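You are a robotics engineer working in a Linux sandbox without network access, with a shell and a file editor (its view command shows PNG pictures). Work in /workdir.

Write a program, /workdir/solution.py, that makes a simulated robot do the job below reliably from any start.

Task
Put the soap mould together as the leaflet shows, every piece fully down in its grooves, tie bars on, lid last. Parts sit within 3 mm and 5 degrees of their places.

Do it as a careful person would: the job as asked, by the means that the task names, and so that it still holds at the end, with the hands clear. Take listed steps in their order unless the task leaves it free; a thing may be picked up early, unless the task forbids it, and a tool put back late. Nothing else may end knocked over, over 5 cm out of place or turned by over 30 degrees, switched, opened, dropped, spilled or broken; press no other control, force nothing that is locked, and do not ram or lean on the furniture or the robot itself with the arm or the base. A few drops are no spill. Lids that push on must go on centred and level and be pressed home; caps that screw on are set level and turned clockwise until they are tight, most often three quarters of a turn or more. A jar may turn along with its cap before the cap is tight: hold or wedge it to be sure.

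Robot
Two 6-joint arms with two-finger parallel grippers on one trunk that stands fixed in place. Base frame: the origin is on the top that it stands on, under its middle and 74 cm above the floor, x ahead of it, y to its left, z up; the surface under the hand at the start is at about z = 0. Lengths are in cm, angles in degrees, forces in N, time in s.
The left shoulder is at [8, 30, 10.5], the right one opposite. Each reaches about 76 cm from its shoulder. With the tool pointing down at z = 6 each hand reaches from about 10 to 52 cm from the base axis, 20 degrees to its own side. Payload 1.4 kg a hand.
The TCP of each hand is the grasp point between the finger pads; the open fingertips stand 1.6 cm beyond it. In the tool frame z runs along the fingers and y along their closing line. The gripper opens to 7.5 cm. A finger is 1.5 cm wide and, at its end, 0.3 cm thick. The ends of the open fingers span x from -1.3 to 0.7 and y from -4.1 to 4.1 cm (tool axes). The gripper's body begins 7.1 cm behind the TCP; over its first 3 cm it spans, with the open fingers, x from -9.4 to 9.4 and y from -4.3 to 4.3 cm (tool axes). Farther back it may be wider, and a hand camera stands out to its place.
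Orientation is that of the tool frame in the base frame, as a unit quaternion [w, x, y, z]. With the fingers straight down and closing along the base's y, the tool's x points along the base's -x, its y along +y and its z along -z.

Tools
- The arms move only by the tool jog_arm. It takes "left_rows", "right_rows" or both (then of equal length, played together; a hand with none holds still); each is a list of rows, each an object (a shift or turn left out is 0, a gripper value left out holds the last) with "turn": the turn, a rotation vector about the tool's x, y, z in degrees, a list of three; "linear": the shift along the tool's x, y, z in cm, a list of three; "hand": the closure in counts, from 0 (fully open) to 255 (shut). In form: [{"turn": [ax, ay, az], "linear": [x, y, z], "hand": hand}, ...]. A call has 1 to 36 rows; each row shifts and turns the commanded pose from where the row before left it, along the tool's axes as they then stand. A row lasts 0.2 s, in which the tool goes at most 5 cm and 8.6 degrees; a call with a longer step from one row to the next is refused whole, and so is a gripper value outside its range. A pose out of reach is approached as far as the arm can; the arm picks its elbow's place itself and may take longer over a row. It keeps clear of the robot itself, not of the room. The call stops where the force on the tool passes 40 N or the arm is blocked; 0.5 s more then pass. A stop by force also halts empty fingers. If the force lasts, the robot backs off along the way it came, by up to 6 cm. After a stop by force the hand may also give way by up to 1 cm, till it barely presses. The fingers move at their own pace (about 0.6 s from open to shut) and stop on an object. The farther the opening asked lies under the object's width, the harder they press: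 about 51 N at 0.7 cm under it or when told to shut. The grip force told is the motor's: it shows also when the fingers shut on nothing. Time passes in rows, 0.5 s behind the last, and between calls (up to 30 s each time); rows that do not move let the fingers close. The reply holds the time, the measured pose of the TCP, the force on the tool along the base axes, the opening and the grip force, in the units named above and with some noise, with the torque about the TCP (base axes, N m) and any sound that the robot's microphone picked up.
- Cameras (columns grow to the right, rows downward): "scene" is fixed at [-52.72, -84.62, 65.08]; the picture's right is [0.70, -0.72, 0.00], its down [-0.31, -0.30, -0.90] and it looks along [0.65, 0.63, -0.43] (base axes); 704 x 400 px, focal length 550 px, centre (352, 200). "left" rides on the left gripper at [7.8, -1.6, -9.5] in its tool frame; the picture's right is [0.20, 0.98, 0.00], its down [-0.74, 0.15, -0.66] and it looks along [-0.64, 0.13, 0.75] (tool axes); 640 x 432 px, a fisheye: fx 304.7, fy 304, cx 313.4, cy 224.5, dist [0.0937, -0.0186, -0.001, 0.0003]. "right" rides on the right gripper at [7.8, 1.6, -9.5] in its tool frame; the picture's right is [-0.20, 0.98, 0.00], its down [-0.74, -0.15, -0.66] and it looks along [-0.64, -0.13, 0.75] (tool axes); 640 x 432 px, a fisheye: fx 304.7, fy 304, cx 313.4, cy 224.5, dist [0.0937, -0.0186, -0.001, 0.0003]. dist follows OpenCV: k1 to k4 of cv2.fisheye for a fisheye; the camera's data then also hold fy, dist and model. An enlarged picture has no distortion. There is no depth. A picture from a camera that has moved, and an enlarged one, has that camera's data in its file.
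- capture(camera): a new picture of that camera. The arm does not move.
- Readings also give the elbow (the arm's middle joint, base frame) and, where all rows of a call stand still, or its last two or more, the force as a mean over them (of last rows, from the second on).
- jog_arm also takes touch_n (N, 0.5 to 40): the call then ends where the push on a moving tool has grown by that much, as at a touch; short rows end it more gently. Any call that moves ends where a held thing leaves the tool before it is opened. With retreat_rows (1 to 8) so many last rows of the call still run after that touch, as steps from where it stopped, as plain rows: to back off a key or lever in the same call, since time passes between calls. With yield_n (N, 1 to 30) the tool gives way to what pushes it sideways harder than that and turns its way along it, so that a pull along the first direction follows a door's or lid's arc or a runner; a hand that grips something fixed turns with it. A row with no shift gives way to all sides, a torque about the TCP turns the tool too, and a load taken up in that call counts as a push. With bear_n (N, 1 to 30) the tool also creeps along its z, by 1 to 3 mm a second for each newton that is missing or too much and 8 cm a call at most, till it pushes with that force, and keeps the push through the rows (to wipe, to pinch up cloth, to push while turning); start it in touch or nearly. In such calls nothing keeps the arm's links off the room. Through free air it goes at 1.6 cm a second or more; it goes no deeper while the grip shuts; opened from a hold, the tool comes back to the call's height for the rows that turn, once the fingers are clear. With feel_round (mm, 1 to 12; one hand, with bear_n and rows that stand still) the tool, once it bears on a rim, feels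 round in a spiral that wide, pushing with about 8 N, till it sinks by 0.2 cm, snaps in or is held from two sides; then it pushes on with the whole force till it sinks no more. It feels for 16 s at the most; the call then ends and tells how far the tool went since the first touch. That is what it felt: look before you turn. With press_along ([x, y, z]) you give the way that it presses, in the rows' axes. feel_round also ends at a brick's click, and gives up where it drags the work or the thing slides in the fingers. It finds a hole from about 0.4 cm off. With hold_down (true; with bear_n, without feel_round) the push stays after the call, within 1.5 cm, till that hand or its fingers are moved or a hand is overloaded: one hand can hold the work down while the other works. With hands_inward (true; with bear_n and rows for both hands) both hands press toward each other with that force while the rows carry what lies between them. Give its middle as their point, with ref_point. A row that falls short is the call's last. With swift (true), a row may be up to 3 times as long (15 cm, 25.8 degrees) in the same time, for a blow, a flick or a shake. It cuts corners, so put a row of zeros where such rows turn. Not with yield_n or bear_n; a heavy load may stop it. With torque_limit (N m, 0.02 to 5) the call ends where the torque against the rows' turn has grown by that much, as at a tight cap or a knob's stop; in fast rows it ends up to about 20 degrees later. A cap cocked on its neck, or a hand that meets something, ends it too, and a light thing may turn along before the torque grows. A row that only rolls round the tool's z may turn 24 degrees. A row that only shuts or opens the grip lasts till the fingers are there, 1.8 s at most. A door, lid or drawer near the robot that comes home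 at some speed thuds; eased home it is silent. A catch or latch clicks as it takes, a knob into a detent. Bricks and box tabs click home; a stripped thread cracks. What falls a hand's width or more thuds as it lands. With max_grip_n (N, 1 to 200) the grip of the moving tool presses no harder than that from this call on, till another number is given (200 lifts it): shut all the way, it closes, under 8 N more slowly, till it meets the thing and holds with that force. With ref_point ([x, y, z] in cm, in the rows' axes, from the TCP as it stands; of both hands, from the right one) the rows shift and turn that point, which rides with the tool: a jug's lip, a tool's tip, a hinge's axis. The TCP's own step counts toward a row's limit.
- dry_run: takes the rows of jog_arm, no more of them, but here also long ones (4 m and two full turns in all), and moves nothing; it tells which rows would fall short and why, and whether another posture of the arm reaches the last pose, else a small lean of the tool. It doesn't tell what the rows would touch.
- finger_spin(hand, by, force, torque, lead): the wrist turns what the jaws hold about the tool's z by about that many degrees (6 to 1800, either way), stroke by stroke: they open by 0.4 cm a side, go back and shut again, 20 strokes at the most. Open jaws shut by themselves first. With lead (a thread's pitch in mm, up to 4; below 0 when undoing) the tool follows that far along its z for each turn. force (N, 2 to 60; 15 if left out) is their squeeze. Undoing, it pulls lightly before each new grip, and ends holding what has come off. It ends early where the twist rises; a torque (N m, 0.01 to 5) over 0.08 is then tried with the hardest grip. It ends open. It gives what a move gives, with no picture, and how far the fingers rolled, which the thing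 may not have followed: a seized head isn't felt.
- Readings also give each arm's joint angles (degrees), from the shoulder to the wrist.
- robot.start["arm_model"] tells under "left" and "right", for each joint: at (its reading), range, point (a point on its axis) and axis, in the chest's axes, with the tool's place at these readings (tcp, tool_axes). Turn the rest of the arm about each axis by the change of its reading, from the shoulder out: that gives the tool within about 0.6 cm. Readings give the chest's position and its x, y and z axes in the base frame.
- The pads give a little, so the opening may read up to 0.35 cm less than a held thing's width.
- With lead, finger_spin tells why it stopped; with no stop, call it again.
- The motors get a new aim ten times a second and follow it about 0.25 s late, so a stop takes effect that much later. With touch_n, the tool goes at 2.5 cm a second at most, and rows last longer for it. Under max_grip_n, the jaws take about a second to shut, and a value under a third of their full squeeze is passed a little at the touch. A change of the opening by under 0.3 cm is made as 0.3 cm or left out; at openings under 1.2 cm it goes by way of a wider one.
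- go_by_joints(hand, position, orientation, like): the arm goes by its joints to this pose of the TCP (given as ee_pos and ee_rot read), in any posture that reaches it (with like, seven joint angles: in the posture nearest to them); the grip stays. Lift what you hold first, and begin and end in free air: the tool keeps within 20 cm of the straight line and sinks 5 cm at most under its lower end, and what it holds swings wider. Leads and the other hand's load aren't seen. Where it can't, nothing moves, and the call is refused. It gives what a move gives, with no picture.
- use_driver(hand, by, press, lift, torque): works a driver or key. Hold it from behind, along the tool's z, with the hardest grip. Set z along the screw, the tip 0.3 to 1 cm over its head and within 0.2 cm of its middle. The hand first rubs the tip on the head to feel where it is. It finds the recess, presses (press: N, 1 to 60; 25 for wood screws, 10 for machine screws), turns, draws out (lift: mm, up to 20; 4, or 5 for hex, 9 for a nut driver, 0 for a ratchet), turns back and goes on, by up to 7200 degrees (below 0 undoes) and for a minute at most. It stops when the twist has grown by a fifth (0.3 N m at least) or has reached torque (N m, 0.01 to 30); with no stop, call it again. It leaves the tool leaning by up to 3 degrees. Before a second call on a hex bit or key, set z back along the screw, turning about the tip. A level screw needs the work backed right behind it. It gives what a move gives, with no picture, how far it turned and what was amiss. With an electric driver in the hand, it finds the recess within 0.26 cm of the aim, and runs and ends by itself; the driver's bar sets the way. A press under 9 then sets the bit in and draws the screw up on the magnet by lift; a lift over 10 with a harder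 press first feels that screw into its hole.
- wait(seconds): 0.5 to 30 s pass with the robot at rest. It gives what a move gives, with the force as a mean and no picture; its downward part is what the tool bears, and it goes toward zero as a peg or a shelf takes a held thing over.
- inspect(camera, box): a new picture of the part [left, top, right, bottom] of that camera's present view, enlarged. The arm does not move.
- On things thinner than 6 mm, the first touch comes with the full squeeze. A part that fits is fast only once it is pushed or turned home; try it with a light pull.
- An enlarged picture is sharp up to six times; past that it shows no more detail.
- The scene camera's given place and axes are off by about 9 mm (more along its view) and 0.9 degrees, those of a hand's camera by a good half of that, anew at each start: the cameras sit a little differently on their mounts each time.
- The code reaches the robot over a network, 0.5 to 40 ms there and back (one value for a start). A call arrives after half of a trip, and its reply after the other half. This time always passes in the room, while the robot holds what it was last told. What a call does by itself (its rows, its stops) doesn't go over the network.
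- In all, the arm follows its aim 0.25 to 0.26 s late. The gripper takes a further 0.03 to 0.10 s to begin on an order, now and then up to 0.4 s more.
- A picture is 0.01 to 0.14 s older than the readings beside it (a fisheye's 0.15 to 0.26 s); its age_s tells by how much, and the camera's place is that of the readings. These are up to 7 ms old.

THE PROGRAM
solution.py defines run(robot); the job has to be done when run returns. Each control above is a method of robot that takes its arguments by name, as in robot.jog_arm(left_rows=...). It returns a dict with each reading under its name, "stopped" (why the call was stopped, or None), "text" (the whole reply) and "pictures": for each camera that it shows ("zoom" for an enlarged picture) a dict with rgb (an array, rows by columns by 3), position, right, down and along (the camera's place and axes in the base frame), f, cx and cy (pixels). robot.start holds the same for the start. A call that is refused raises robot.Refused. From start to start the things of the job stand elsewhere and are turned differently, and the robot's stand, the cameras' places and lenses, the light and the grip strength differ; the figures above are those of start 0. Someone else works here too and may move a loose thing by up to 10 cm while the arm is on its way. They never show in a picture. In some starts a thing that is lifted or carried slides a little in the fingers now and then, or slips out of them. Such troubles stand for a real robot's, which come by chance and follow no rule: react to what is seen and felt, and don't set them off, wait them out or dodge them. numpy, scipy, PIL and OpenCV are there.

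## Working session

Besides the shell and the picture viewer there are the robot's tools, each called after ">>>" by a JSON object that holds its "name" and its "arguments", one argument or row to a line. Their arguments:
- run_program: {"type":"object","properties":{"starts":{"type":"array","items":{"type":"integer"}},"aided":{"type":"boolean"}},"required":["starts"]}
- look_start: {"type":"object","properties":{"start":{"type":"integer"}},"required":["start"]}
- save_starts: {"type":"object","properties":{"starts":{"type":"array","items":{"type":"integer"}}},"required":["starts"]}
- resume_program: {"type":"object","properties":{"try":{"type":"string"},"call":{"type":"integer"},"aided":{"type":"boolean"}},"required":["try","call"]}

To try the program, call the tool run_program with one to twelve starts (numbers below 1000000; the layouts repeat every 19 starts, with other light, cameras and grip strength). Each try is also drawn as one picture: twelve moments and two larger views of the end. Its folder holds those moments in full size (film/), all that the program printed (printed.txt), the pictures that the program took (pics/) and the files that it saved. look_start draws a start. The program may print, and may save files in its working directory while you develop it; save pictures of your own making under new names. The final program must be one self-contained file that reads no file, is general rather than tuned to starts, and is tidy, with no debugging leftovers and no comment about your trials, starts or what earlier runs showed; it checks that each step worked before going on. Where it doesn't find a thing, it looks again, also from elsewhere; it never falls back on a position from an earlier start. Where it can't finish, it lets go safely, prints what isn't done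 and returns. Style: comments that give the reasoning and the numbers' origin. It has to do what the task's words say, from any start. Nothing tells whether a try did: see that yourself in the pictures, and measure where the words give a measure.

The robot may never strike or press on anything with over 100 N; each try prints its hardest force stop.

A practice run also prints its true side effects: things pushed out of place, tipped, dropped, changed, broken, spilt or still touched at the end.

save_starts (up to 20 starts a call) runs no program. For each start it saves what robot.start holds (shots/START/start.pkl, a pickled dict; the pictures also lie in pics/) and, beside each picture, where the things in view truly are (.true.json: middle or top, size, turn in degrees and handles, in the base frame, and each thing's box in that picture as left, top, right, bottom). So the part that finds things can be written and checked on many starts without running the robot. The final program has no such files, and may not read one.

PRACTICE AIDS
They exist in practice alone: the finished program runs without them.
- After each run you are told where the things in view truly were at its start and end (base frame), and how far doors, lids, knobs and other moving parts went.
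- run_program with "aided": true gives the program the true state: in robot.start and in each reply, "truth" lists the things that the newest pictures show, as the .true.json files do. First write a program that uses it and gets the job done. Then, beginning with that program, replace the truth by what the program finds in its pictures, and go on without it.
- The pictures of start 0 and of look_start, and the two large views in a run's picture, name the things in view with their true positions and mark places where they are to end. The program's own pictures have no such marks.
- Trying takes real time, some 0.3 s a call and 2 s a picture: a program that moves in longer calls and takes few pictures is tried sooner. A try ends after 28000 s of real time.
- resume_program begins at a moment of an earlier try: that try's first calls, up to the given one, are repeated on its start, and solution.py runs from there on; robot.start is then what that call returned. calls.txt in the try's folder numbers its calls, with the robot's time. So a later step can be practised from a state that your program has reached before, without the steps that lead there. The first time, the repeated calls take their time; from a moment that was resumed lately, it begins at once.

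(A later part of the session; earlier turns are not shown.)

```bash
cd /workdir; cat src/g_seat.py src/j_job.py src/z_run.py
```

```text
# ---------------------------------------------------------------- putting a held part into its place
# The arm is too soft to slide a part that it presses on, and a blocked part must not be forced.
# So a part is lined up by eye just above its place and lowered lightly. If it doesn't sink, it
# is lifted and tried again a little aside. A slant lets one corner go in before the other.


def standoff(part, where):
    """The height of the highest corner of a part's underside."""
    return apply(where, part.shape.corners * (1, 1, 0))[:, 2].max()


class Seating:
    """Poses are the held part's in the frame of its seat, both turned so that x points away from
    the camera: the part has a far end at +x and a near end at -x."""

    def __init__(self, job, hand, seat, half, attempt):
        self.job, self.hand, self.part, self.seat, self.attempt = job, hand, hand.held, seat, attempt
        self.flip = turn(z=180 * (self.part.local[0, 0] > 0))
        self.far, self.middle, self.near = np.outer([half, 0, -half], [1, 0, 0])
        self.in_view = True  # whether the pictures show enough of the part to tell a slip
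        self.seen = None  # the command at the last look

    def now(self, tool=None):
        return inv(self.seat()) @ (self.hand.pose if tool is None else tool) @ self.part.local @ self.flip

    def at(self, end):
        return apply(self.now(), end)

    def tool(self, target):
        return self.seat() @ target @ self.flip @ inv(self.part.local)

    def slanted(self, end, x, z, slant, far_y=0.0, near_y=0.0):
        """The pose with this end moved by x and z, the far end sloping down, and the ends moved aside."""
        aside = shift(y=(far_y + near_y) / 2) @ turn(z=(far_y - near_y) / (2 * self.far[0]) / DEG)
        return aside @ shift(end[0] + x, 0, z) @ turn(y=slant) @ shift(-end[0])

    def move(self, *targets, pace):
        self.job.go(self.hand, *map(self.tool, targets), pace=pace)

    def look(self, *ends):
        if self.seen is not self.hand.command:
            self.seen = self.hand.command
            self.job.look_at_mould(self.hand, *[(self.part, apply(self.flip, end)) for end in ends], slips=self.in_view)

    def arrive(self, height):
        """Brings the part high over its place, and makes sure that the mould is still there."""
        for _ in range(3):
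            self.job.fly(self.hand, self.tool(height))
            base = self.job.base
            if base in self.job.look_at_mould(self.hand, slips=True).traced or base in self.hand.look().traced:
                return
            self.job.find_again(self.hand, base)
        raise Trouble('the mould does not stay in its place')

    def align(self, target, far_limits, near_limits, ends=()):
        """Corrects till a picture shows both ends within their limits of the target, or for a while."""
        def errors(tool):
            now = self.now(tool)
            off = apply(now, [self.far, self.near]) - apply(target, [self.far, self.near])
            return np.r_[(off / [far_limits, near_limits]).ravel(), now[2, 1] / (1.3 * DEG)]
        free = self.hand.steer(lambda tool: errors(tool) / 1.5, 3)
        for _ in range(4 * free):
            self.look(*ends)
            done = np.abs(errors(self.hand.pose)).max() < 1
            free = self.hand.steer(errors)
            if done or not free:
                break
        if not free:
            raise Jam(f'the {self.part.name} met something before it was lined up')

    def hover(self, target):
        self.job.check(self.hand, self.hand.hop(self.hand.solve(self.tool(target), self.hand.joints)[0]))

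    def sinks(self, end, rim, *steps, depth=0.5):
        """Lowers the part from where it is, and tells whether this end got so deep under the rim.
        Friction alone may hold it back by 7 mm, so an end that has begun to go in is led farther."""
        targets = [step @ self.now() for step in steps]
        for path in (targets, [shift(z=-0.5) @ targets[-1]]):
            self.move(*path, pace=0.4)
            if self.at(end)[2] < rim - 0.2:
                self.look()  # the readings don't show it if the part has turned in the fingers
            if not rim - depth < self.at(end)[2] < rim - 0.2:
                break
        return self.at(end)[2] < rim - depth

    def down(self):
        """Lowers a part that has entered, in steps. It is led 3 mm too far, which the soft arm turns into a few newtons."""
        for wiggle in (0.0, 1.5, -1.5):
            height = self.now()[2, 3]
            for z in np.linspace(height, -0.3, int(max(height, 0) / 1.8) + 2)[1:]:
                self.move(shift(z=z) @ turn(y=wiggle), pace=0.5)
                if self.now()[2, 3] > z + 0.8:
                    break
            else:
                return
            self.move(shift(z=0.5) @ self.now(), pace=0.3)


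def seat_side(seating):
    """The far corner goes into the groove short of its end. Sliding it up to that end brings the
    near corner over the groove, and the walls guide the lower edge as it comes level."""
    s, rim = seating, BASE_SIZE[2] - GROOVE_FLOOR
    s.arrive(s.slanted(s.far, -0.8, rim + 4, 4))
    for y in (0, 0.06, -0.06, 0, 0.12, -0.12, 0.18, -0.18):  # steps under the 1 mm of play
        above = s.slanted(s.far, -0.8, rim + 0.7, 4, y, y)
        s.hover(above)
        s.align(above, (0.4, 0.035, 0.3), (0.4, 0.15, 0.6))
        if s.sinks(s.far, rim, shift(z=-rim - 0.5)):
            break
    else:
        return False
    for push in (0.3, 0.6, 0.9):
        s.move(s.slanted(s.far, push, 0.2, 4), s.slanted(s.far, push, 0.1, 1), s.slanted(s.far, 0.1, -0.2, 0), pace=0.3)
        s.look()
        if s.at(s.near)[2] < rim - 0.5:
            return True
        s.move(s.slanted(s.far, 0.0, 0.0, 4), pace=0.4)
    return False


def seat_plate(seating):
    """The far corner goes into its slot first. The loose far side then leans away by up to 5 mm,
    which leaves the near corner a wide way in, 3 mm short of its slot's bottom."""
    s, rim = seating, GROOVE_FLOOR + SIDE_SIZE[2] - BASE_SIZE[2]
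    s.arrive(shift(z=rim + 3))
    # A corner that was too far back may have sunk beside the side, so a new attempt begins farther ahead.
    for x, y in ((0, 0), (0, 0.07), (-0.25, -0.07), (-0.25, 0.03), (-0.1, 0.14), (-0.1, -0.14), (-0.45, 0)):
        above = s.slanted(s.far, x - 0.2 + 0.2 * (s.attempt % 2), rim + 0.5, 10, y, y)
        s.hover(above)
        s.align(above, (0.13, 0.04, 0.25), (0.3, 0.1, 0.5), [s.far])
        if s.sinks(s.far, rim, shift(z=-1.1), shift(0.3 - x, 0, -1.65), depth=0.7):
            break
    else:
        return False
    s.in_view, far_y = False, y
    for k, (x, y) in enumerate(((0, 0), (0, 0.07), (0.25, -0.07), (0.4, 0.02), (0.25, 0.14), (0.25, -0.14))):
        above = s.slanted(s.near, x + 0.25, rim + 0.5, 10, far_y, y)
        if k:
            s.hover(above)
        s.align(above, (1.0, 0.1, 0.7), (1.0, 0.04, 0.4))
        if s.at(s.far)[2] > rim - 0.3:
            break
        if s.sinks(s.near, rim, shift(z=-1.5)):
            s.move(s.slanted(s.near, 0.1, rim - 2.2, 0), pace=0.4)
            return True
    return False


def seat_tie(seating):
    """The pins' chamfers catch a hole from 2 mm off, so the bar goes onto both at once."""
    s, rim = seating, GROOVE_FLOOR + PIN_TOP - MOULD_TOP
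    s.arrive(shift(z=rim + 3))
    for x, y in ((0, 0), (-0.2, 0), (0.2, 0), (0, 0.15), (0, -0.15), (-0.4, 0), (0.4, 0)):
        above = shift(x, y, rim + 0.5)
        s.hover(above)
        s.align(above, (0.1, 0.07, 0.3), (0.1, 0.07, 0.3))
        if s.sinks(s.middle, rim, shift(z=-1.6)):
            return True
    return False


def seat_lid(seating):
    """The tie bars leave the lid 3 mm at each end, and the mould leaves its plug 2 mm all round. So it
    is lined up over the bars, and once more between them. It may tip on its knob: every corner has to sink."""
    s, limits = seating, (0.1, 0.07, 0.25)
    s.job.watch(s.job.other(s.hand))
    s.arrive(shift(z=TIE_SIZE[2] + 3))
    for x, y in ((0, 0), (0, 0), (0.12, 0), (-0.12, 0), (0, 0.12), (0, -0.12)):
        s.hover(shift(x, y, TIE_SIZE[2] + 0.6))
        for rim, over, under in ((TIE_SIZE[2], 0.6, 0.7), (PLUG_SIZE[2], 0.4, 0.7)):
            s.align(shift(x, y, rim + over), limits, limits)
            s.move(shift(z=rim - under - s.now()[2, 3]) @ s.now(), pace=0.3)
            s.look()
            if standoff(s.part, s.now()) > rim - 0.2:
                break
        else:
            return True
    return False


# ---------------------------------------------------------------- the job

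# Here the sides point away from the left shoulder and the cross pieces away from the right one.
# Lowering a part then moves only joints that don't shift it across its groove.
BEST_PLACE = shift(27, 6) @ turn(z=-32)
POLE_RADIUS = 5.0  # the foot of the robot's trunk


class Job(Handling):
    # ---- the base

    def base_room(self, place):
        """The least distance of the base in this place from other things, the trunk and the arms' feet."""
        outline = self.base.shape.points[::25] * [1, 1, 0]
        points = apply(place, np.vstack([outline + z * UP for z in (0.7, 2.0)]))
        feet = [(np.zeros(2), POLE_RADIUS), (self.left.points[0, :2], 9.0), (self.right.points[0, :2], 9.0)]
        return min(self.world.room(points, self.base.family()), LEAFLET_X + 4 - points[:, 0].max(),
                   *[np.linalg.norm(points[:, :2] - middle, axis=1).min() - radius for middle, radius in feet])

    def workable(self, place):
        plates = [place @ shift(x, 0, z) @ turn(z=90) @ turn(y=slant) @ plate_grasp(self.ends[0])
                  for x in (-PIN_X, PIN_X) for z, slant in ((BASE_SIZE[2], 0), (MOULD_TOP + 2, 10), (SKY, 0))]
        sides = [place @ shift(0, y, z) @ turn(y=4) @ SIDE_GRASP for y in (-GROOVE_Y, GROOVE_Y) for z in (0, SKY + 1)]
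        return self.right.reaches(*plates) and self.left.reaches(*sides)

    def choose_place(self):
        """The place nearest to the best one that the base can be slid to."""
        def cost(place):
            distance, angle = gap(place, BEST_PLACE)
            return distance + angle / 3
        now = upright(self.base.pose)
        if cost(now) < 4 and self.workable(now):
            return now
        places = [shift(x, y) @ BEST_PLACE @ turn(z=angle) for x in np.arange(-6, 7, 1.5) for y in np.arange(-9, 7, 1.5)
                  for angle in range(-24, 45, 4)]
        least = min(self.base_room(now), 2.0) - 0.3
        for place in sorted(places, key=cost):
            if (self.base_room(place) > 2.5 and all(self.base_room(blend(now, place, k / 8)) > least for k in range(1, 8))
                    and self.workable(place)):
                return place
        return now

    def bring_base(self):
        """Slides the base, held by a rim, to where both arms work well on it."""
        base = self.base
        for _ in range(3):
            if abs(wrap(heading(base.pose) - heading(BEST_PLACE))) > 90:  # both its ends are alike
                base.put(None, base.pose @ HALF_TURN, spread(0.3, 0.3, 0.02, 0.1, 0.1, 1))
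            goal = self.choose_place()
            if gap(base.pose, goal)[0] < 1.5 and gap(base.pose, goal)[1] < 4:
                break
            rim = (GROOVE_Y + (SIDE_SIZE[1] + PLAY) / 2 + BASE_SIZE[1] / 2) / 2
            ways = [(hand, shift(0, y, 3.2) @ flip @ aimed(0)) for hand in (self.left, self.right)
                    for y in (-rim, rim) for flip in (STILL, HALF_TURN)]

            def strain(way):
                solved = [way[0].solve(blend(base.pose, goal, share) @ way[1], margin=5) for share in (0, 0.5, 1)]
                return sum(1000 * miss for _, miss in solved) + max(abs(joints[5]) for joints, _ in solved)
            hand, grasp = min(ways, key=strain)
            if self.approach(hand, base, grasp, 3.2):
                self.drag(hand, goal)
            else:
                self.find_again(hand, base)
            self.park(hand)
        if not self.workable(upright(base.pose)):
            raise Trouble('the base could not be brought within reach of both arms')

    def drag(self, hand, goal):
        """Friction holds the soft arm back by centimetres, so its command is led by what it lags."""
        base, lead = self.base, np.zeros(6)
        hand.grip(0)
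        grasp = inv(base.pose) @ hand.pose
        for step in range(40 * (hand.opening > 1)):
            distance, angle = gap(base.pose, goal)
            if distance < 1 and angle < 2.5:
                break
            wanted = hand.solve(blend(base.pose, goal, 1 / max(distance / 1.5, angle / 4, 1)) @ grasp, hand.joints)[0]
            stopped = hand.send([hand.chain(joints + lead)[0] for joints in ((hand.joints + wanted) / 2, wanted)], rest=0)
            lead = 0.95 * (lead + 0.7 * (wanted - hand.joints))
            base.put(None, upright(hand.pose @ inv(grasp)), spread(0.5, 0.5, 0.03, 0.3, 0.3, 3))
            if stopped or hand.opening < 1:
                break
            if step % 3 == 2:
                hand.look()
                grasp = upright(inv(base.pose) @ hand.pose @ inv(grasp)) @ grasp
        hand.relax()
        hand.grip(3.2)
        self.go(hand, shift(z=8) @ hand.pose)
        base.loosen(spread(0.5, 0.5, 0, 0, 0, 3))
        if not hand.look().confirms(base):
            self.find_again(hand, base)

    # ---- the pieces

    def across(self, x, z):
        """The seat of a cross piece: between the tops of the two sides as they now stand."""
        near, far = sorted((apply(side.pose, (x * np.sign(side.local[0, 0]), 0, SIDE_SIZE[2])) for side in self.sides),
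                           key=lambda point: apply(inv(self.base.pose), point)[1])
        return shift(*(near + far)[:2] / 2, z) @ turn(z=np.arctan2(*(far - near)[1::-1]) / DEG)

    def sits(self, hand, part, place):
        """Whether a part that was let go has its place on the base. One picture may mistake a height
        for a distance, so where it says no, the hand looks from two more places."""
        left, here = inv(self.base.pose) @ part.pose, hand.pose
        for aside in (0, 5, -5):
            if aside:
                self.fly(hand, self.raised(hand, here @ shift(y=aside)))
            part.put(self.base, place, spread(0.15, 0.1, 0.05, 1, 0.3, 0.7))
            fit = self.look_at_mould(hand)
            self.reconsider(self.watcher or hand, fit.pictures[0], part, [left, shift(z=1) @ place], spread(0.3, 0.15, 0.5, 1.5, 3, 1))
            distance, angle = gap(place, part.local)
            if fit.confirms(part) and distance < 0.4 and angle < 3.5 and standoff(part, inv(place) @ part.local) < 0.25:
                return True
        return False

    def fit(self, hand, parts, take, spare, seat, half, enter):
        """Takes one of some alike parts, puts it in and makes sure that it sits right, or else does it again."""
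        def on_base(part):
            return part.known and (np.abs(apply(inv(self.base.pose) @ part.pose, part.shape.middle)) < np.divide(BASE_SIZE, 2))[:2].all()
        parts = [part for part in parts if part not in self.done]
        for attempt in range(5):
            try:
                if not hand.held:  # a part that lies wrongly on the mould is in the way of all others
                    take(hand, list(filter(on_base, parts)) or parts, spare)
                part, seating = hand.held, Seating(self, hand, seat, half, attempt)
                if not enter(seating):
                    raise Jam(f'the {part.name} would not go in')
                # A part that sticks is let go all the same: pulling it would bring the mould up with it.
                seating.down()
            except Jam as jam:
                print('Trying again:', jam)
                self.rise(hand)
                continue
            except Slip as slip:
                print('Trying again:', slip)
                self.park(self.other(hand))
                self.find_again(hand, slip.part)
                continue
            place = inv(self.base.pose) @ seat() @ seating.flip
            self.release(hand, spare)
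            if self.sits(hand, part, place):
                return self.done.add(part)
            print(f'Trying again: the {part.name} does not sit right')
        raise Trouble(f'the {parts[0].name} could not be put in')

    def fit_side(self):
        def groove():  # its slots have to face the middle
            return self.base.pose @ shift(0, -GROOVE_Y * np.sign(self.left.held.local[0, 0]), GROOVE_FLOOR)
        self.fit(self.left, self.sides, self.take_thin, 2.2, groove, SIDE_SIZE[0] / 2, seat_side)

    def fit_plate(self, plates, x):
        self.fit(self.right, plates, self.take_thin, 1.8, partial(self.across, x, BASE_SIZE[2]), END_SIZE[0] / 2, seat_plate)

    def tie_grasp(self, tie, x):
        """A grasp for a bar as it lies, or None. Far out the wrist has to roll towards the arm.
        Near its own foot it can't lean ahead, and then may not reach over the mould."""
        top = top_face(tie)

        def grasps(alongs, leans):
            return [top @ flip @ shift(along, 0, -0.6) @ turn(x=roll) @ shift(z=z) @ aimed(lean)
                    for roll in (0, 8, -8, 16, -16) for along in alongs for z in (1.2, 1.6)
                    for lean in leans for flip in (STILL, HALF_TURN)]
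        grasp = self.best_grasp(self.right, tie, grasps((0, -1.5, 1.5, -3, 3), (20, 14, 28)), 1.6, self.tie_places(x))
        if grasp is None:
            grasp = self.best_grasp(self.right, tie, grasps((0, 2.5, -2.5, 4.5, -4.5), (10, 0, -8)), 1.6)
        return grasp

    def tie_places(self, x):
        return [self.across(x, MOULD_TOP) @ flip for flip in (STILL, HALF_TURN)]

    def take_tie(self, x, hand, ties, spare):
        """A bar that comes up on edge, or in a grasp that won't do, is laid on the rack and taken again."""
        for _ in range(3):
            self.take(hand, ties, lambda tie: self.tie_grasp(tie, x), spare)
            tie = hand.held
            if not by_edges(tie) and self.delivers(hand, inv(tie.local), self.tie_places(x)):
                return
            # Let go 50 degrees over, a bar on edge is well past the 34 at which it balances.
            lie = pose(nearest_rotation(np.rint(inv(upright(tie.pose)) @ tie.pose)[:3, :3]))
            rolls = (50, -50) if by_edges(tie) else (0,)
            self.put_back(hand, [flip @ turn(x=roll) @ lie for roll in rolls for flip in (STILL, HALF_TURN)])
            ties = [tie]
        raise Trouble('the tie bar could not be taken flat')

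    def fit_tie(self, x):
        self.seek(self.right, self.ties, [[self.outlook(self.right, -12)]])
        self.fit(self.right, self.ties, partial(self.take_tie, x), 1.6, partial(self.across, x, MOULD_TOP), GROOVE_Y, seat_tie)

    def fit_lid(self):
        # Held crosswise, the lid leaves the camera a view of both tie bars. The fingertips go down to 3 mm over it.
        grasps = [flip @ turn(z=angle) @ shift(z=3.45) @ aimed(lean) for lean in (15, 25)
                  for angle in (-70, -50, -30, -10, 10, 30, 50, 70) for flip in (STILL, HALF_TURN)]

        def seat():
            return self.base.pose @ shift(z=MOULD_TOP - PLUG_SIZE[2])

        def take(hand, lids, spare):
            self.take(hand, lids, lambda lid: self.best_grasp(hand, lid, grasps, spare, [seat(), seat() @ HALF_TURN]), spare)
        self.fit(self.left, [self.lid], take, 3.0, seat, LID_SIZE[0] / 2, seat_lid)

    def steps(self):
        """The leaflet's steps in their order, each with its name."""
        return [('finding the parts', self.survey), ('placing the base', self.bring_base),
                *[('side', self.fit_side)] * 2,
                ('clearing the left hand', partial(self.park, self.left)),
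                *[('end board', partial(self.fit_plate, self.ends, x)) for x in (-END_X, END_X)],
                *[('divider', partial(self.fit_plate, self.dividers, k * SLOT_PITCH)) for k in range(-2, 3)],
                *[('tie bar', partial(self.fit_tie, x)) for x in (-PIN_X, PIN_X)],
                ('clearing the right hand', partial(self.park, self.right)),
                ('lid', self.fit_lid),
                *[(f'clearing the {hand.side} hand', partial(self.park, hand)) for hand in (self.left, self.right)]]

    def let_go(self, hand):
        """Puts down what the hand holds, and takes it out of the way."""
        hand.relax()
        if hand.held:
            self.put_back(hand)
        hand.grip(min(hand.opening + 1, FULL_OPENING))
        self.park(hand)


def run(robot):
    job = Job(robot)
    steps = job.steps()
    for k, (name, step) in enumerate(steps):
        try:
            step()
        except (Trouble, robot.Refused) as trouble:
            print(f'Stopped, because {trouble}. Not done:', ', '.join(name for name, _ in steps[k:]))
            break
    else:
        print('The soap mould is put together.')
        return
    for hand in (job.left, job.right):
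        try:
            job.let_go(hand)
        except (Trouble, robot.Refused) as trouble:
            print(f'The {hand.side} hand could not be cleared, because {trouble}.')
```

```bash
cd /workdir; cat src/f_find.py src/h_scene.py
```

```text
# ---------------------------------------------------------------- finding things
# A thing is first sought by its colour and outline in a plan of the table. The edge fit then
# has to confirm the find, which also rules out the drawings on the leaflet.

CELL = 0.5
PLAN = np.dstack(np.meshgrid(np.arange(2, 68, CELL), np.arange(-64, 66, CELL)))


def ramp(value, low, high):
    return np.clip((value - low) / (high - low), 0, 1)


def evidence(tones, paint):
    """From -1 to 1: how much log colours, taken relative to the grey fingers, speak for a paint.
    Each ramp lies about half way between that paint and its nearest rival in PAINT."""
    red, green, blue = np.moveaxis(tones, -1, 0)
    is_red = ramp(red - 2 * green + blue, 0.22, 0.42)
    is_wood = ramp(red - blue, 0.29, 0.39) * (1 - is_red)
    is_white = ramp(green, 0.4, 0.6) * (1 - ramp(np.abs(red - blue), 0.08, 0.14))
    if paint == 'blue':  # what lies on a board doesn't speak against it
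        return 2 * ramp(blue - red, 0.12, 0.28) - 1 + np.maximum(is_red + is_wood, is_white)
    return 2 * {'red': is_red, 'white': is_white}.get(paint, is_wood) - 1


class Plan:
    """A picture's evidence for a paint, leaving out what known things explain or hide."""

    def __init__(self, hand, picture, paint):
        things = hand.world.known()
        camera, poses = stood(hand.camera, picture, things)
        self.picture, self.camera, self.stride = picture, camera, 3
        pixels = np.dstack(np.meshgrid(*[np.arange(0.0, n, self.stride) for n in picture.size]))
        rays = picture.rays(pixels.reshape(-1, 2)) @ camera[:3, :3].T
        reach, label, expected = trace(things, poses, camera[:3, 3], rays)
        met = camera[:3, 3] + reach[:, None] * rays
        tones = np.log(picture.colours(pixels).reshape(-1, 3) + 2)
        grey = np.log(PAINT['grip'])
        fingers = (label > 0) & (expected == grey).all(1)  # they tell the camera's colour cast
        values = evidence(tones - np.median(tones[fingers], 0), paint) * (evidence(expected - grey, paint) < 0.5)
        self.values = values.reshape(pixels.shape[:2]).astype(np.float32)
        self.cover = cv2.dilate(met[:, 2].reshape(pixels.shape[:2]).astype(np.float32), np.ones((3, 3)))

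    def level(self, height):
        """The evidence on a level plane; 0 where the picture tells nothing."""
        seen = apply(inv(self.camera), np.dstack([PLAN, np.full(PLAN.shape[:2], height)]))
        pixels = self.picture.project(seen)
        values, cover = (cv2.remap(a, (pixels / self.stride).astype(np.float32), None, cv2.INTER_LINEAR)
                         for a in (self.values, self.cover))
        return values * (self.picture.shows(pixels) & (cover < height + 2) & (np.linalg.norm(seen, axis=2) < 60))


def rectangles(level, size, count=5):
    """The best places in a level plane's evidence for a rectangle that is painted inside and not round about."""
    rim = np.clip(min(size) / 4, 1.0, 2.5)
    half = int(np.hypot(*(size / 2 + rim)) / CELL) + 1
    cells = CELL * np.dstack(np.meshgrid(*[np.arange(-half, half + 1)] * 2))
    angles, scores = np.arange(-90.0, 90.0, 4.0), []
    for angle in angles:
        outside = (np.abs(cells @ turn(z=angle)[:2, :2]) - size / 2).max(2)
        inner = ramp(-outside, -CELL / 2, CELL / 2)
        ring = ramp(-outside, -rim - CELL / 2, -rim + CELL / 2) - inner
        kernel = inner / inner.sum() - 0.5 * ring / ring.sum()
        scores.append(cv2.filter2D(level, -1, kernel, borderType=cv2.BORDER_CONSTANT))
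    scores, places = np.array(scores), []
    while len(places) < count and scores.max() > 0.15:
        k, row, column = np.unravel_index(scores.argmax(), scores.shape)
        places.append(shift(*PLAN[row, column]) @ turn(z=angles[k]))
        near = np.linalg.norm(PLAN - PLAN[row, column], axis=2) < rim + 1
        scores[(np.abs(wrap(angles - angles[k], 180)) < 20)[:, None, None] & near] = -1
    return places


def unrest(thing):
    """How far a thing is from lying at rest (cm): inside something else, or with its middle beside all that it touches."""
    world, family = thing.world, thing.family()
    points = apply(thing.pose, np.vstack([thing.shape.points[::3], thing.shape.tips]))
    middle = apply(thing.pose, thing.shape.middle)
    gaps = np.minimum(points[:, 2], world.distances(points, family))
    if gaps.min() > 0.4:
        return np.inf
    hull = cv2.convexHull(points[gaps <= 0.4, :2].astype(np.float32))
    return max(-2 * cv2.pointPolygonTest(hull, tuple(middle[:2]), True), -gaps.min())


def toppled(thing, foot, count=32):
    """The lowest poses in which a thin part may come to rest when it falls over near this level pose.
    Its cross section is let down on the skyline of the other things, at each lean and place."""
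    (length, thick, height), step, sky = thing.shape.size, 0.1, 1e4
    others = [other for other in thing.world.known() if other.paint != 'grip' and other is not thing]
    grid = np.array(list(product(np.arange(-15, 15, step), np.linspace(-0.45, 0.45, 19) * length, [0])))[:, [1, 0, 2]]
    eye = foot[:3, 3] + sky * UP
    rays = unit(apply(foot, grid) - eye)
    skyline = (sky + rays[:, 2] * trace(others, [other.pose for other in others], eye, rays)[0]).reshape(-1, 19).max(1)
    walls = cv2.dilate(skyline, np.ones((7, 1))).ravel()  # a wall within 3 mm may hold it up
    outline = np.array(list(product([0], (-thick / 2, 0, thick / 2), np.linspace(0, height, 60))))
    rests = []
    for lean, y in product(range(-90, 91, 3), np.arange(-6, 6, 0.2)):
        place = shift(y=y) @ turn(x=lean)
        points, middle = apply(place, outline), apply(place, thing.shape.middle)
        cells = np.rint((points[:, 1] + 15) / step).astype(int)
        z = (skyline[cells] - points[:, 2]).max()
        touching = points[walls[cells] > z + points[:, 2] - 0.15, 1]
        if touching.min() < middle[1] < touching.max() and np.ptp(touching) > 0.3 * thick:
            rests.append((z + middle[2], foot @ shift(z=z) @ place))
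    poses = []
    for _, place in sorted(rests, key=lambda rest: rest[0]):
        if len(poses) < count and all(np.divide(gap(place, other), (1.0, 10)).max() > 1 for other in poses):
            poses.append(place)
    return poses


def discover(hand, pictures, thing, lies, rests, guesses=()):
    """Seeks a thing in some pictures together: near some guessed poses, and by its colour in each of the
    ways that it may lie (turns of its own axes) and rest (a height, and how much that is in doubt, as it
    is for a thing that slants over an edge)."""
    world = hand.world
    thing.forget()

    def attempt(guess, doubt):
        thing.put(None, guess, np.abs(carry(pose((inv(guess) @ upright(guess))[:3, :3]))) @ doubt)
        return Fit(world, hand.camera, pictures, thing.family()).search(pixels=10).refine()

    def explained():
        fit = Fit(world, hand.camera, pictures, [t for t in world.known() if t.parent is not hand]).refine((1.8,))
        fit.undo()
        share, count = fit.support()
        return count * (share - 0.55)

    def merit(fit):
        """What the thing adds to the edges that are explained: edges taken from its neighbours don't count.
        An end of it has to show. And as one picture hardly tells a higher thing from a nearer one,
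        it has to rest on something, and not within it."""
        (found, lengthwise), gain = fit.hits(thing.family()), 0
        free = world.room([apply(thing.pose, thing.shape.middle)], thing.family()) > -0.1
        if free and found.sum() > 0.65 * len(found) and found[~lengthwise].sum() >= max(4, 0.35 * (~lengthwise).sum()):
            gain = (0.5 + 0.5 * ramp(unrest(thing), 1.0, 0.25)) * (explained() - without - 0.1 * fit.step @ fit.step)
        fit.undo()
        return gain

    # Each start is a pose, its doubt, and a weight: a slanting pose has more freedom to fit, so it has to fit better.
    starts = [(guess, scale * spread(0.7, 0.4, 0.15, 4, 1, 3), 1) for guess in guesses for scale in (0.2, 1)]
    plans, without = [Plan(hand, picture, thing.paint) for picture in pictures], explained()
    for lie, (height, play) in product(lies, rests):
        low, high = np.sort(apply(lie, thing.shape.body), 0)
        lying, doubt = shift(*-(low + high)[:2] / 2, height - low[2]) @ lie, spread(1.0, 1.0, play, 5 * play, 5 * play, 3)
        level = np.mean([plan.level(height + 0.75 * (high - low)[2]) for plan in plans], 0)
        starts += [(place @ lying, doubt, 1 - play / 2.5 / len(pictures)) for place in rectangles(level, (high - low)[:2])]
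    merits = [weight * merit(attempt(guess, doubt)) for guess, doubt, weight in starts]
    DEBUG(locals())
    thing.forget()
    if max(merits, default=0) > 0.5 * thing.shape.size.sum():
        attempt(*starts[np.argmax(merits)][:2]).accept()
    return thing.known
# ---------------------------------------------------------------- the table and what is on it

SKY = 11.6  # the highest things, the pins, reach up to 10.6
LEAFLET_X = 49.0  # where the leaflet may begin
STILL, HALF_TURN, ON_EDGE = np.eye(4), turn(z=180), turn(x=90)
IN_HAND = spread(0.5, 0.05, 0.35, 0.4, 4, 0.4)  # the pads hold a part's faces, but it may slide along them
ON_EDGES = IN_HAND[[0, 2, 1, 3, 5, 4]]  # the same where they hold its top and bottom
ON_KNOB = spread(0.4, 0.4, 0.35, 4, 4, 5)  # a round knob squares nothing up


def by_edges(part):
    """Whether a held part has its top and bottom between the pads."""
    return abs(part.local[1, 2]) > 0.7


class Scene:
    """The things, and how the hands move over them and look at them."""

    def __init__(self, robot):
        self.world = world = World()
        self.left, self.right = Hand(world, robot, 'left'), Hand(world, robot, 'right')
        for hand in (self.left, self.right):  # the fingers in view tell how the camera sits
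            Fit(world, hand.camera, [Picture(robot.start['pictures'][hand.side])], hand.fingers).search().refine().accept()

        def parts(count, name, shape, paint):
            return [Thing(world, name, shape, paint) for _ in range(count)]
        self.base = Thing(world, 'base', base_shape(), 'beech')
        self.stand, self.rack = Thing(world, 'stand', stand_shape(), 'blue'), Thing(world, 'rack', rack_shape(), 'blue')
        self.lid = Thing(world, 'lid', lid_shape(), 'pine')
        self.sides = parts(2, 'side', side_shape(), 'pine')
        self.ends = parts(2, 'end board', plain(END_SIZE, 'beech', glare=0.7), 'beech')
        self.dividers = parts(5, 'divider', plain(DIVIDER_SIZE, 'white', bevel=0.06), 'white')
        self.ties = parts(2, 'tie bar', plain(TIE_SIZE, 'red', bevel=0.08), 'red')
        # The holders' slots, measured like the parts; the pictures have to confirm what stands in them.
        for side, y, facing in zip(self.sides, STAND_Y, (HALF_TURN, STILL)):
            side.put(self.stand, shift(0, y, BOARD_TOP) @ facing, spread(0.3, 0.1, 0.02, 0.3, 0.1, 0.3))
        for plate, x in zip(self.dividers + self.ends, RACK_X):
            plate.put(self.rack, shift(x, RACK_Y, BOARD_TOP) @ turn(z=90), spread(0.1, 0.1, 0.02, 0.5, 0.1, 0.5))
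        self.thin = self.sides + self.dividers + self.ends
        # Where each part can be put down. The rack's block is empty by the time that a tie bar is taken.
        self.homes = {part: (part.parent, part.rest) for part in self.thin}
        self.homes.update({tie: (self.rack, shift(0, RACK_Y, HOLDER_TOP)) for tie in self.ties})
        self.homes[self.lid] = self.stand, shift(0, -5.8, BOARD_TOP)
        self.handled, self.done, self.watcher = set(), set(), None

    # ---- moving

    def other(self, hand):
        return self.right if hand is self.left else self.left

    def go(self, hand, *poses, **options):
        self.check(hand, hand.line(*poses, **options))

    def check(self, hand, stopped):
        if hand.held and hand.opening < hand.width / 2:
            part, hand.held = hand.held, None
            part.put(None, upright(part.pose), np.zeros(6))
            raise Slip(part)
        if stopped:
            raise Jam(f'the {hand.side} arm was stopped ({stopped})')

    def raised(self, hand, tool):
        """This pose, lifted till the hand and its load pass over everything."""
        lowest = min(tool[2, 3] - 1.8, apply(tool, BODY)[:, 2].min())
        if hand.held:
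            corners = apply(tool @ hand.held.local, hand.held.shape.corners)
            lowest = min(lowest, corners[:, 2].min() - 1.0)  # it may sink in the grip
        return shift(z=max(SKY + 2 * (self.lid.parent is self.base) - lowest, 0)) @ tool

    def rise(self, hand, inward=0):
        """Beyond 39 cm from the arm's foot the wrist can't keep its lean while rising, unless it also comes inward."""
        out = (hand.pose[:3, 3] - hand.points[0]) * (1, 1, 0)
        goal = pose(p=-np.clip(np.linalg.norm(out) - 39, 0, inward) * unit(out)) @ self.raised(hand, hand.pose)
        if goal[2, 3] > hand.pose[2, 3] + 0.5:
            self.go(hand, goal)

    def fly(self, hand, goal, opening=None):
        self.rise(hand)
        self.check(hand, hand.swing(self.raised(hand, goal), opening=opening))
        if hand.pose[2, 3] > goal[2, 3] + 1:
            self.go(hand, goal)
        hand.trim()

    def outlook(self, hand, bearing):
        """From here the camera sees the table from about 12 to 50 cm out."""
        return shift(*hand.points[0, :2]) @ turn(z=bearing) @ shift(17, 0, 20) @ aimed(15)

    def park(self, hand):
        self.watcher = None if hand is self.watcher else self.watcher
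        self.fly(hand, self.outlook(hand, 20 if hand is self.left else -20), FULL_OPENING)

    def vantages(self, hand, spot, count):
        """So many poses within reach that show a spot well, from directions far apart. The picture
        is free of the fingers from 11 to 41 degrees over its middle."""
        out = np.asarray(spot)[:2] - hand.points[0, :2]
        poses = [shift(*hand.points[0, :2]) @ turn(z=np.arctan2(out[1], out[0]) / DEG + aside) @ shift(reach, 0, z)
                 @ aimed(lean) @ turn(z=roll) for aside in range(-30, 31, 15) for reach in range(14, 47, 4)
                 for z, lean in ((16, 7), (18, 20)) for roll in (0, 45, -45, 90, -90)]
        cameras = np.array(poses) @ hand.camera.local
        sights = spot - cameras[:, :3, 3]
        right, down, ahead = np.einsum('ni,nij->jn', sights, cameras[:, :3, :3])
        costs = (np.square(np.arctan2(right, ahead) / (20 * DEG)) + np.square((np.arctan2(down, ahead) / DEG + 18) / 8)
                 + np.linalg.norm(sights, axis=1) / 8)
        chosen, apart = [], np.full(len(poses), 35.0)
        while len(chosen) < count and costs.min() < 7:
            k = np.argmin(np.where(costs < 7, costs - apart / 8, np.inf))
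            costs[k] = np.inf
            if poses[k][0, 3] < LEAFLET_X and hand.reaches(poses[k]):
                chosen.append(poses[k])
                apart = np.minimum(apart, np.linalg.norm(unit(sights) - unit(sights[k]), axis=1) / DEG)
        return chosen

    def watch(self, hand):
        """Posts a free hand beside the mould, where its camera sees all that the held lid hides from the other one."""
        if self.watcher is None:
            self.fly(hand, self.base.pose @ shift(0, -19, 25) @ turn(z=90) @ aimed(42), 0)
            self.watcher = hand

    # ---- looking

    def seek(self, hand, things, rounds, last=None):
        """Looks from one round of poses after the other, till the pictures of a round show all the things."""
        for views in filter(None, rounds):
            pictures, marks = [], []
            for view in views:
                self.fly(hand, self.raised(hand, view), None if hand.held else FULL_OPENING)
                pictures += hand.look().pictures
                marks.append(hand.camera.mark())
            for picture, mark in zip(pictures, marks):
                picture.offset = inv(hand.camera.pose) @ mark.pose
            if all(thing.known or discover(hand, pictures, thing, *self.ways_to_lie(thing), self.falls(thing, last))
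                   for thing in things):
                return True
        return False

    def ways_to_lie(self, thing):
        if thing in (self.base, self.stand, self.rack):
            return [STILL] if thing is self.base else [STILL, HALF_TURN], [(0, 0.02)]
        rests = [(0, 0.1), (BOARD_TOP, 0.1), (BOARD_TOP / 2, 0.8)] + [(HOLDER_TOP, 0.4)] * (thing in self.handled)
        if thing in self.sides:  # its outline doesn't tell which way it faces; only its falls do
            return [], []
        return [STILL] if thing is self.lid else [STILL, ON_EDGE], rests

    def falls(self, thing, last):
        """The poses that a thing may have come to from its last one. A thin part may stand in its slot
        or on it, be caught in it by a corner or by an edge, or have fallen over."""
        if last is None or thing not in self.thin:
            return [] if last is None else [last]
        board, home = self.homes[thing]
        depth = HOLDER_TOP - BOARD_TOP
        tilt = depth / thing.shape.size[0] / DEG
        ways_in = [STILL, shift(z=depth), *[way for sign in (-1, 1) for way in (
            shift(z=depth / 2) @ turn(y=sign * tilt), shift(z=depth - 0.6) @ turn(x=sign * 18), shift(z=depth - 0.4) @ turn(x=sign * 36))]]
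        return [last, *[board.pose @ home @ way for way in ways_in], *toppled(thing, upright(last))]

    def survey(self):
        left, right = self.left, self.right
        for hand, things, bearings in ((left, [self.base], (-50, -70, -30)), (left, [self.stand, self.lid], (20, 0, 35, -20)),
                                       (right, [self.base], (55,)), (right, [self.rack], (0, 15, -15))):
            if not self.seek(hand, things, [[self.outlook(hand, bearing)] for bearing in bearings]):
                raise Trouble('not found: ' + ', '.join(thing.name for thing in things if not thing.known))

    def find_again(self, hand, thing):
        """Seeks a thing from three sides of its last place, and then over all of the table that the hand overlooks."""
        if self.watcher:
            self.park(self.watcher)
        sign = 1 if hand is self.left else -1
        spots = [(x, sign * y, 0) for x, y in ((35, 40), (18, 37), (50, 36), (35, 52), (32, 15), (32, -5), (15, 12))]
        before, last = (thing.parent, thing.rest), None
        if thing.known:
            last = thing.pose
            spots.insert(0, apply(last, thing.shape.middle))
        for other in self.thin:  # what fell may have tipped its neighbours in their slots
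            other.loosen(spread(0.03, 0.05, 0, 3, 0, 0.3) * (thing in self.thin and other.parent in (self.stand, self.rack)))
        thing.forget()
        if not self.seek(hand, [thing], (self.vantages(hand, spot, 3) for spot in spots), last):
            thing.put(*before, np.zeros(6))  # good enough for letting go
            raise Trouble(f'the {thing.name} was not found')
        if thing in self.thin:
            board, home = self.homes[thing]
            off = inv(board.pose @ home) @ thing.pose
            if np.abs(off[1:3, 3]).max() < 0.4 and gap(STILL, off)[1] < 10:  # it is in its slot
                thing.put(board, inv(board.pose) @ thing.pose, spread(0.05, 0.05, 0.02, 0.5, 0.1, 0.3))

    def reconsider(self, hand, picture, part, guesses, doubt):
        """Moves a part to the best of some guesses, if that fits the picture clearly better than
        its present pose does. It is fitted by itself, as the many edges behind it would drown that."""
        world = self.world

        def attempt(guess):
            part.put(part.parent, guess, doubt)
            return Fit(world, hand.camera, [picture], [part]).search(tries=600).refine()

        def merit(fit):
            share, count = fit.support()
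            fit.undo()
            return count * (share - 0.5)
        fit = Fit(world, hand.camera, [picture], [part]).refine((3.0, 1.8))
        share, count = fit.support()
        least = merit(fit) + 0.1 * count + 5
        if share > 0.85:
            return
        before = part.rest, world.state.copy(), world.cover.copy()
        merits = [merit(attempt(guess)) for guess in guesses]
        if max(merits) > least:
            attempt(guesses[np.argmax(merits)]).accept()
        else:
            part.rest, world.state, world.cover = before

    def look_in_hand(self, hand, eye, picture):
        """A held part may have sunk and tipped between the pads. The eye is the hand that took the picture."""
        guesses = [pose(p=-drop * hand.pose[2, :3]) @ turn(y=tilt) @ hand.gripped
                   for drop in (0.2, 0.8, 1.4) for tilt in (0, -7, 7, -14, 14)]
        self.reconsider(eye, picture, hand.held, guesses, self.play_in_hand(hand.held))

    def play_in_hand(self, part):
        return ON_KNOB if part is self.lid else ON_EDGES if by_edges(part) else IN_HAND

    def look_at_mould(self, hand, *spots, slips=False):
        """Everything that the held part touches gives way a little, so each look starts with new doubt."""
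        self.base.loosen(spread(0.05, 0.05, 0, 0, 0, 0.15))
        for side in self.sides:
            if side.parent is self.base:
                side.loosen(spread(0.03, 0.02, 0, 1, 0, 0.05))
        if self.watcher:
            self.lid.loosen(ON_KNOB / 4)
            spots = [(self.lid, (x, 0, LID_SIZE[2])) for x in around(0, LID_SIZE[0])]
        eye = self.watcher or hand
        picture = eye.capture()
        if slips:
            self.look_in_hand(hand, eye, picture)
        fit = eye.look(*spots, size=5, picture=picture)
        if self.watcher:
            hand.look()
        return fit
```

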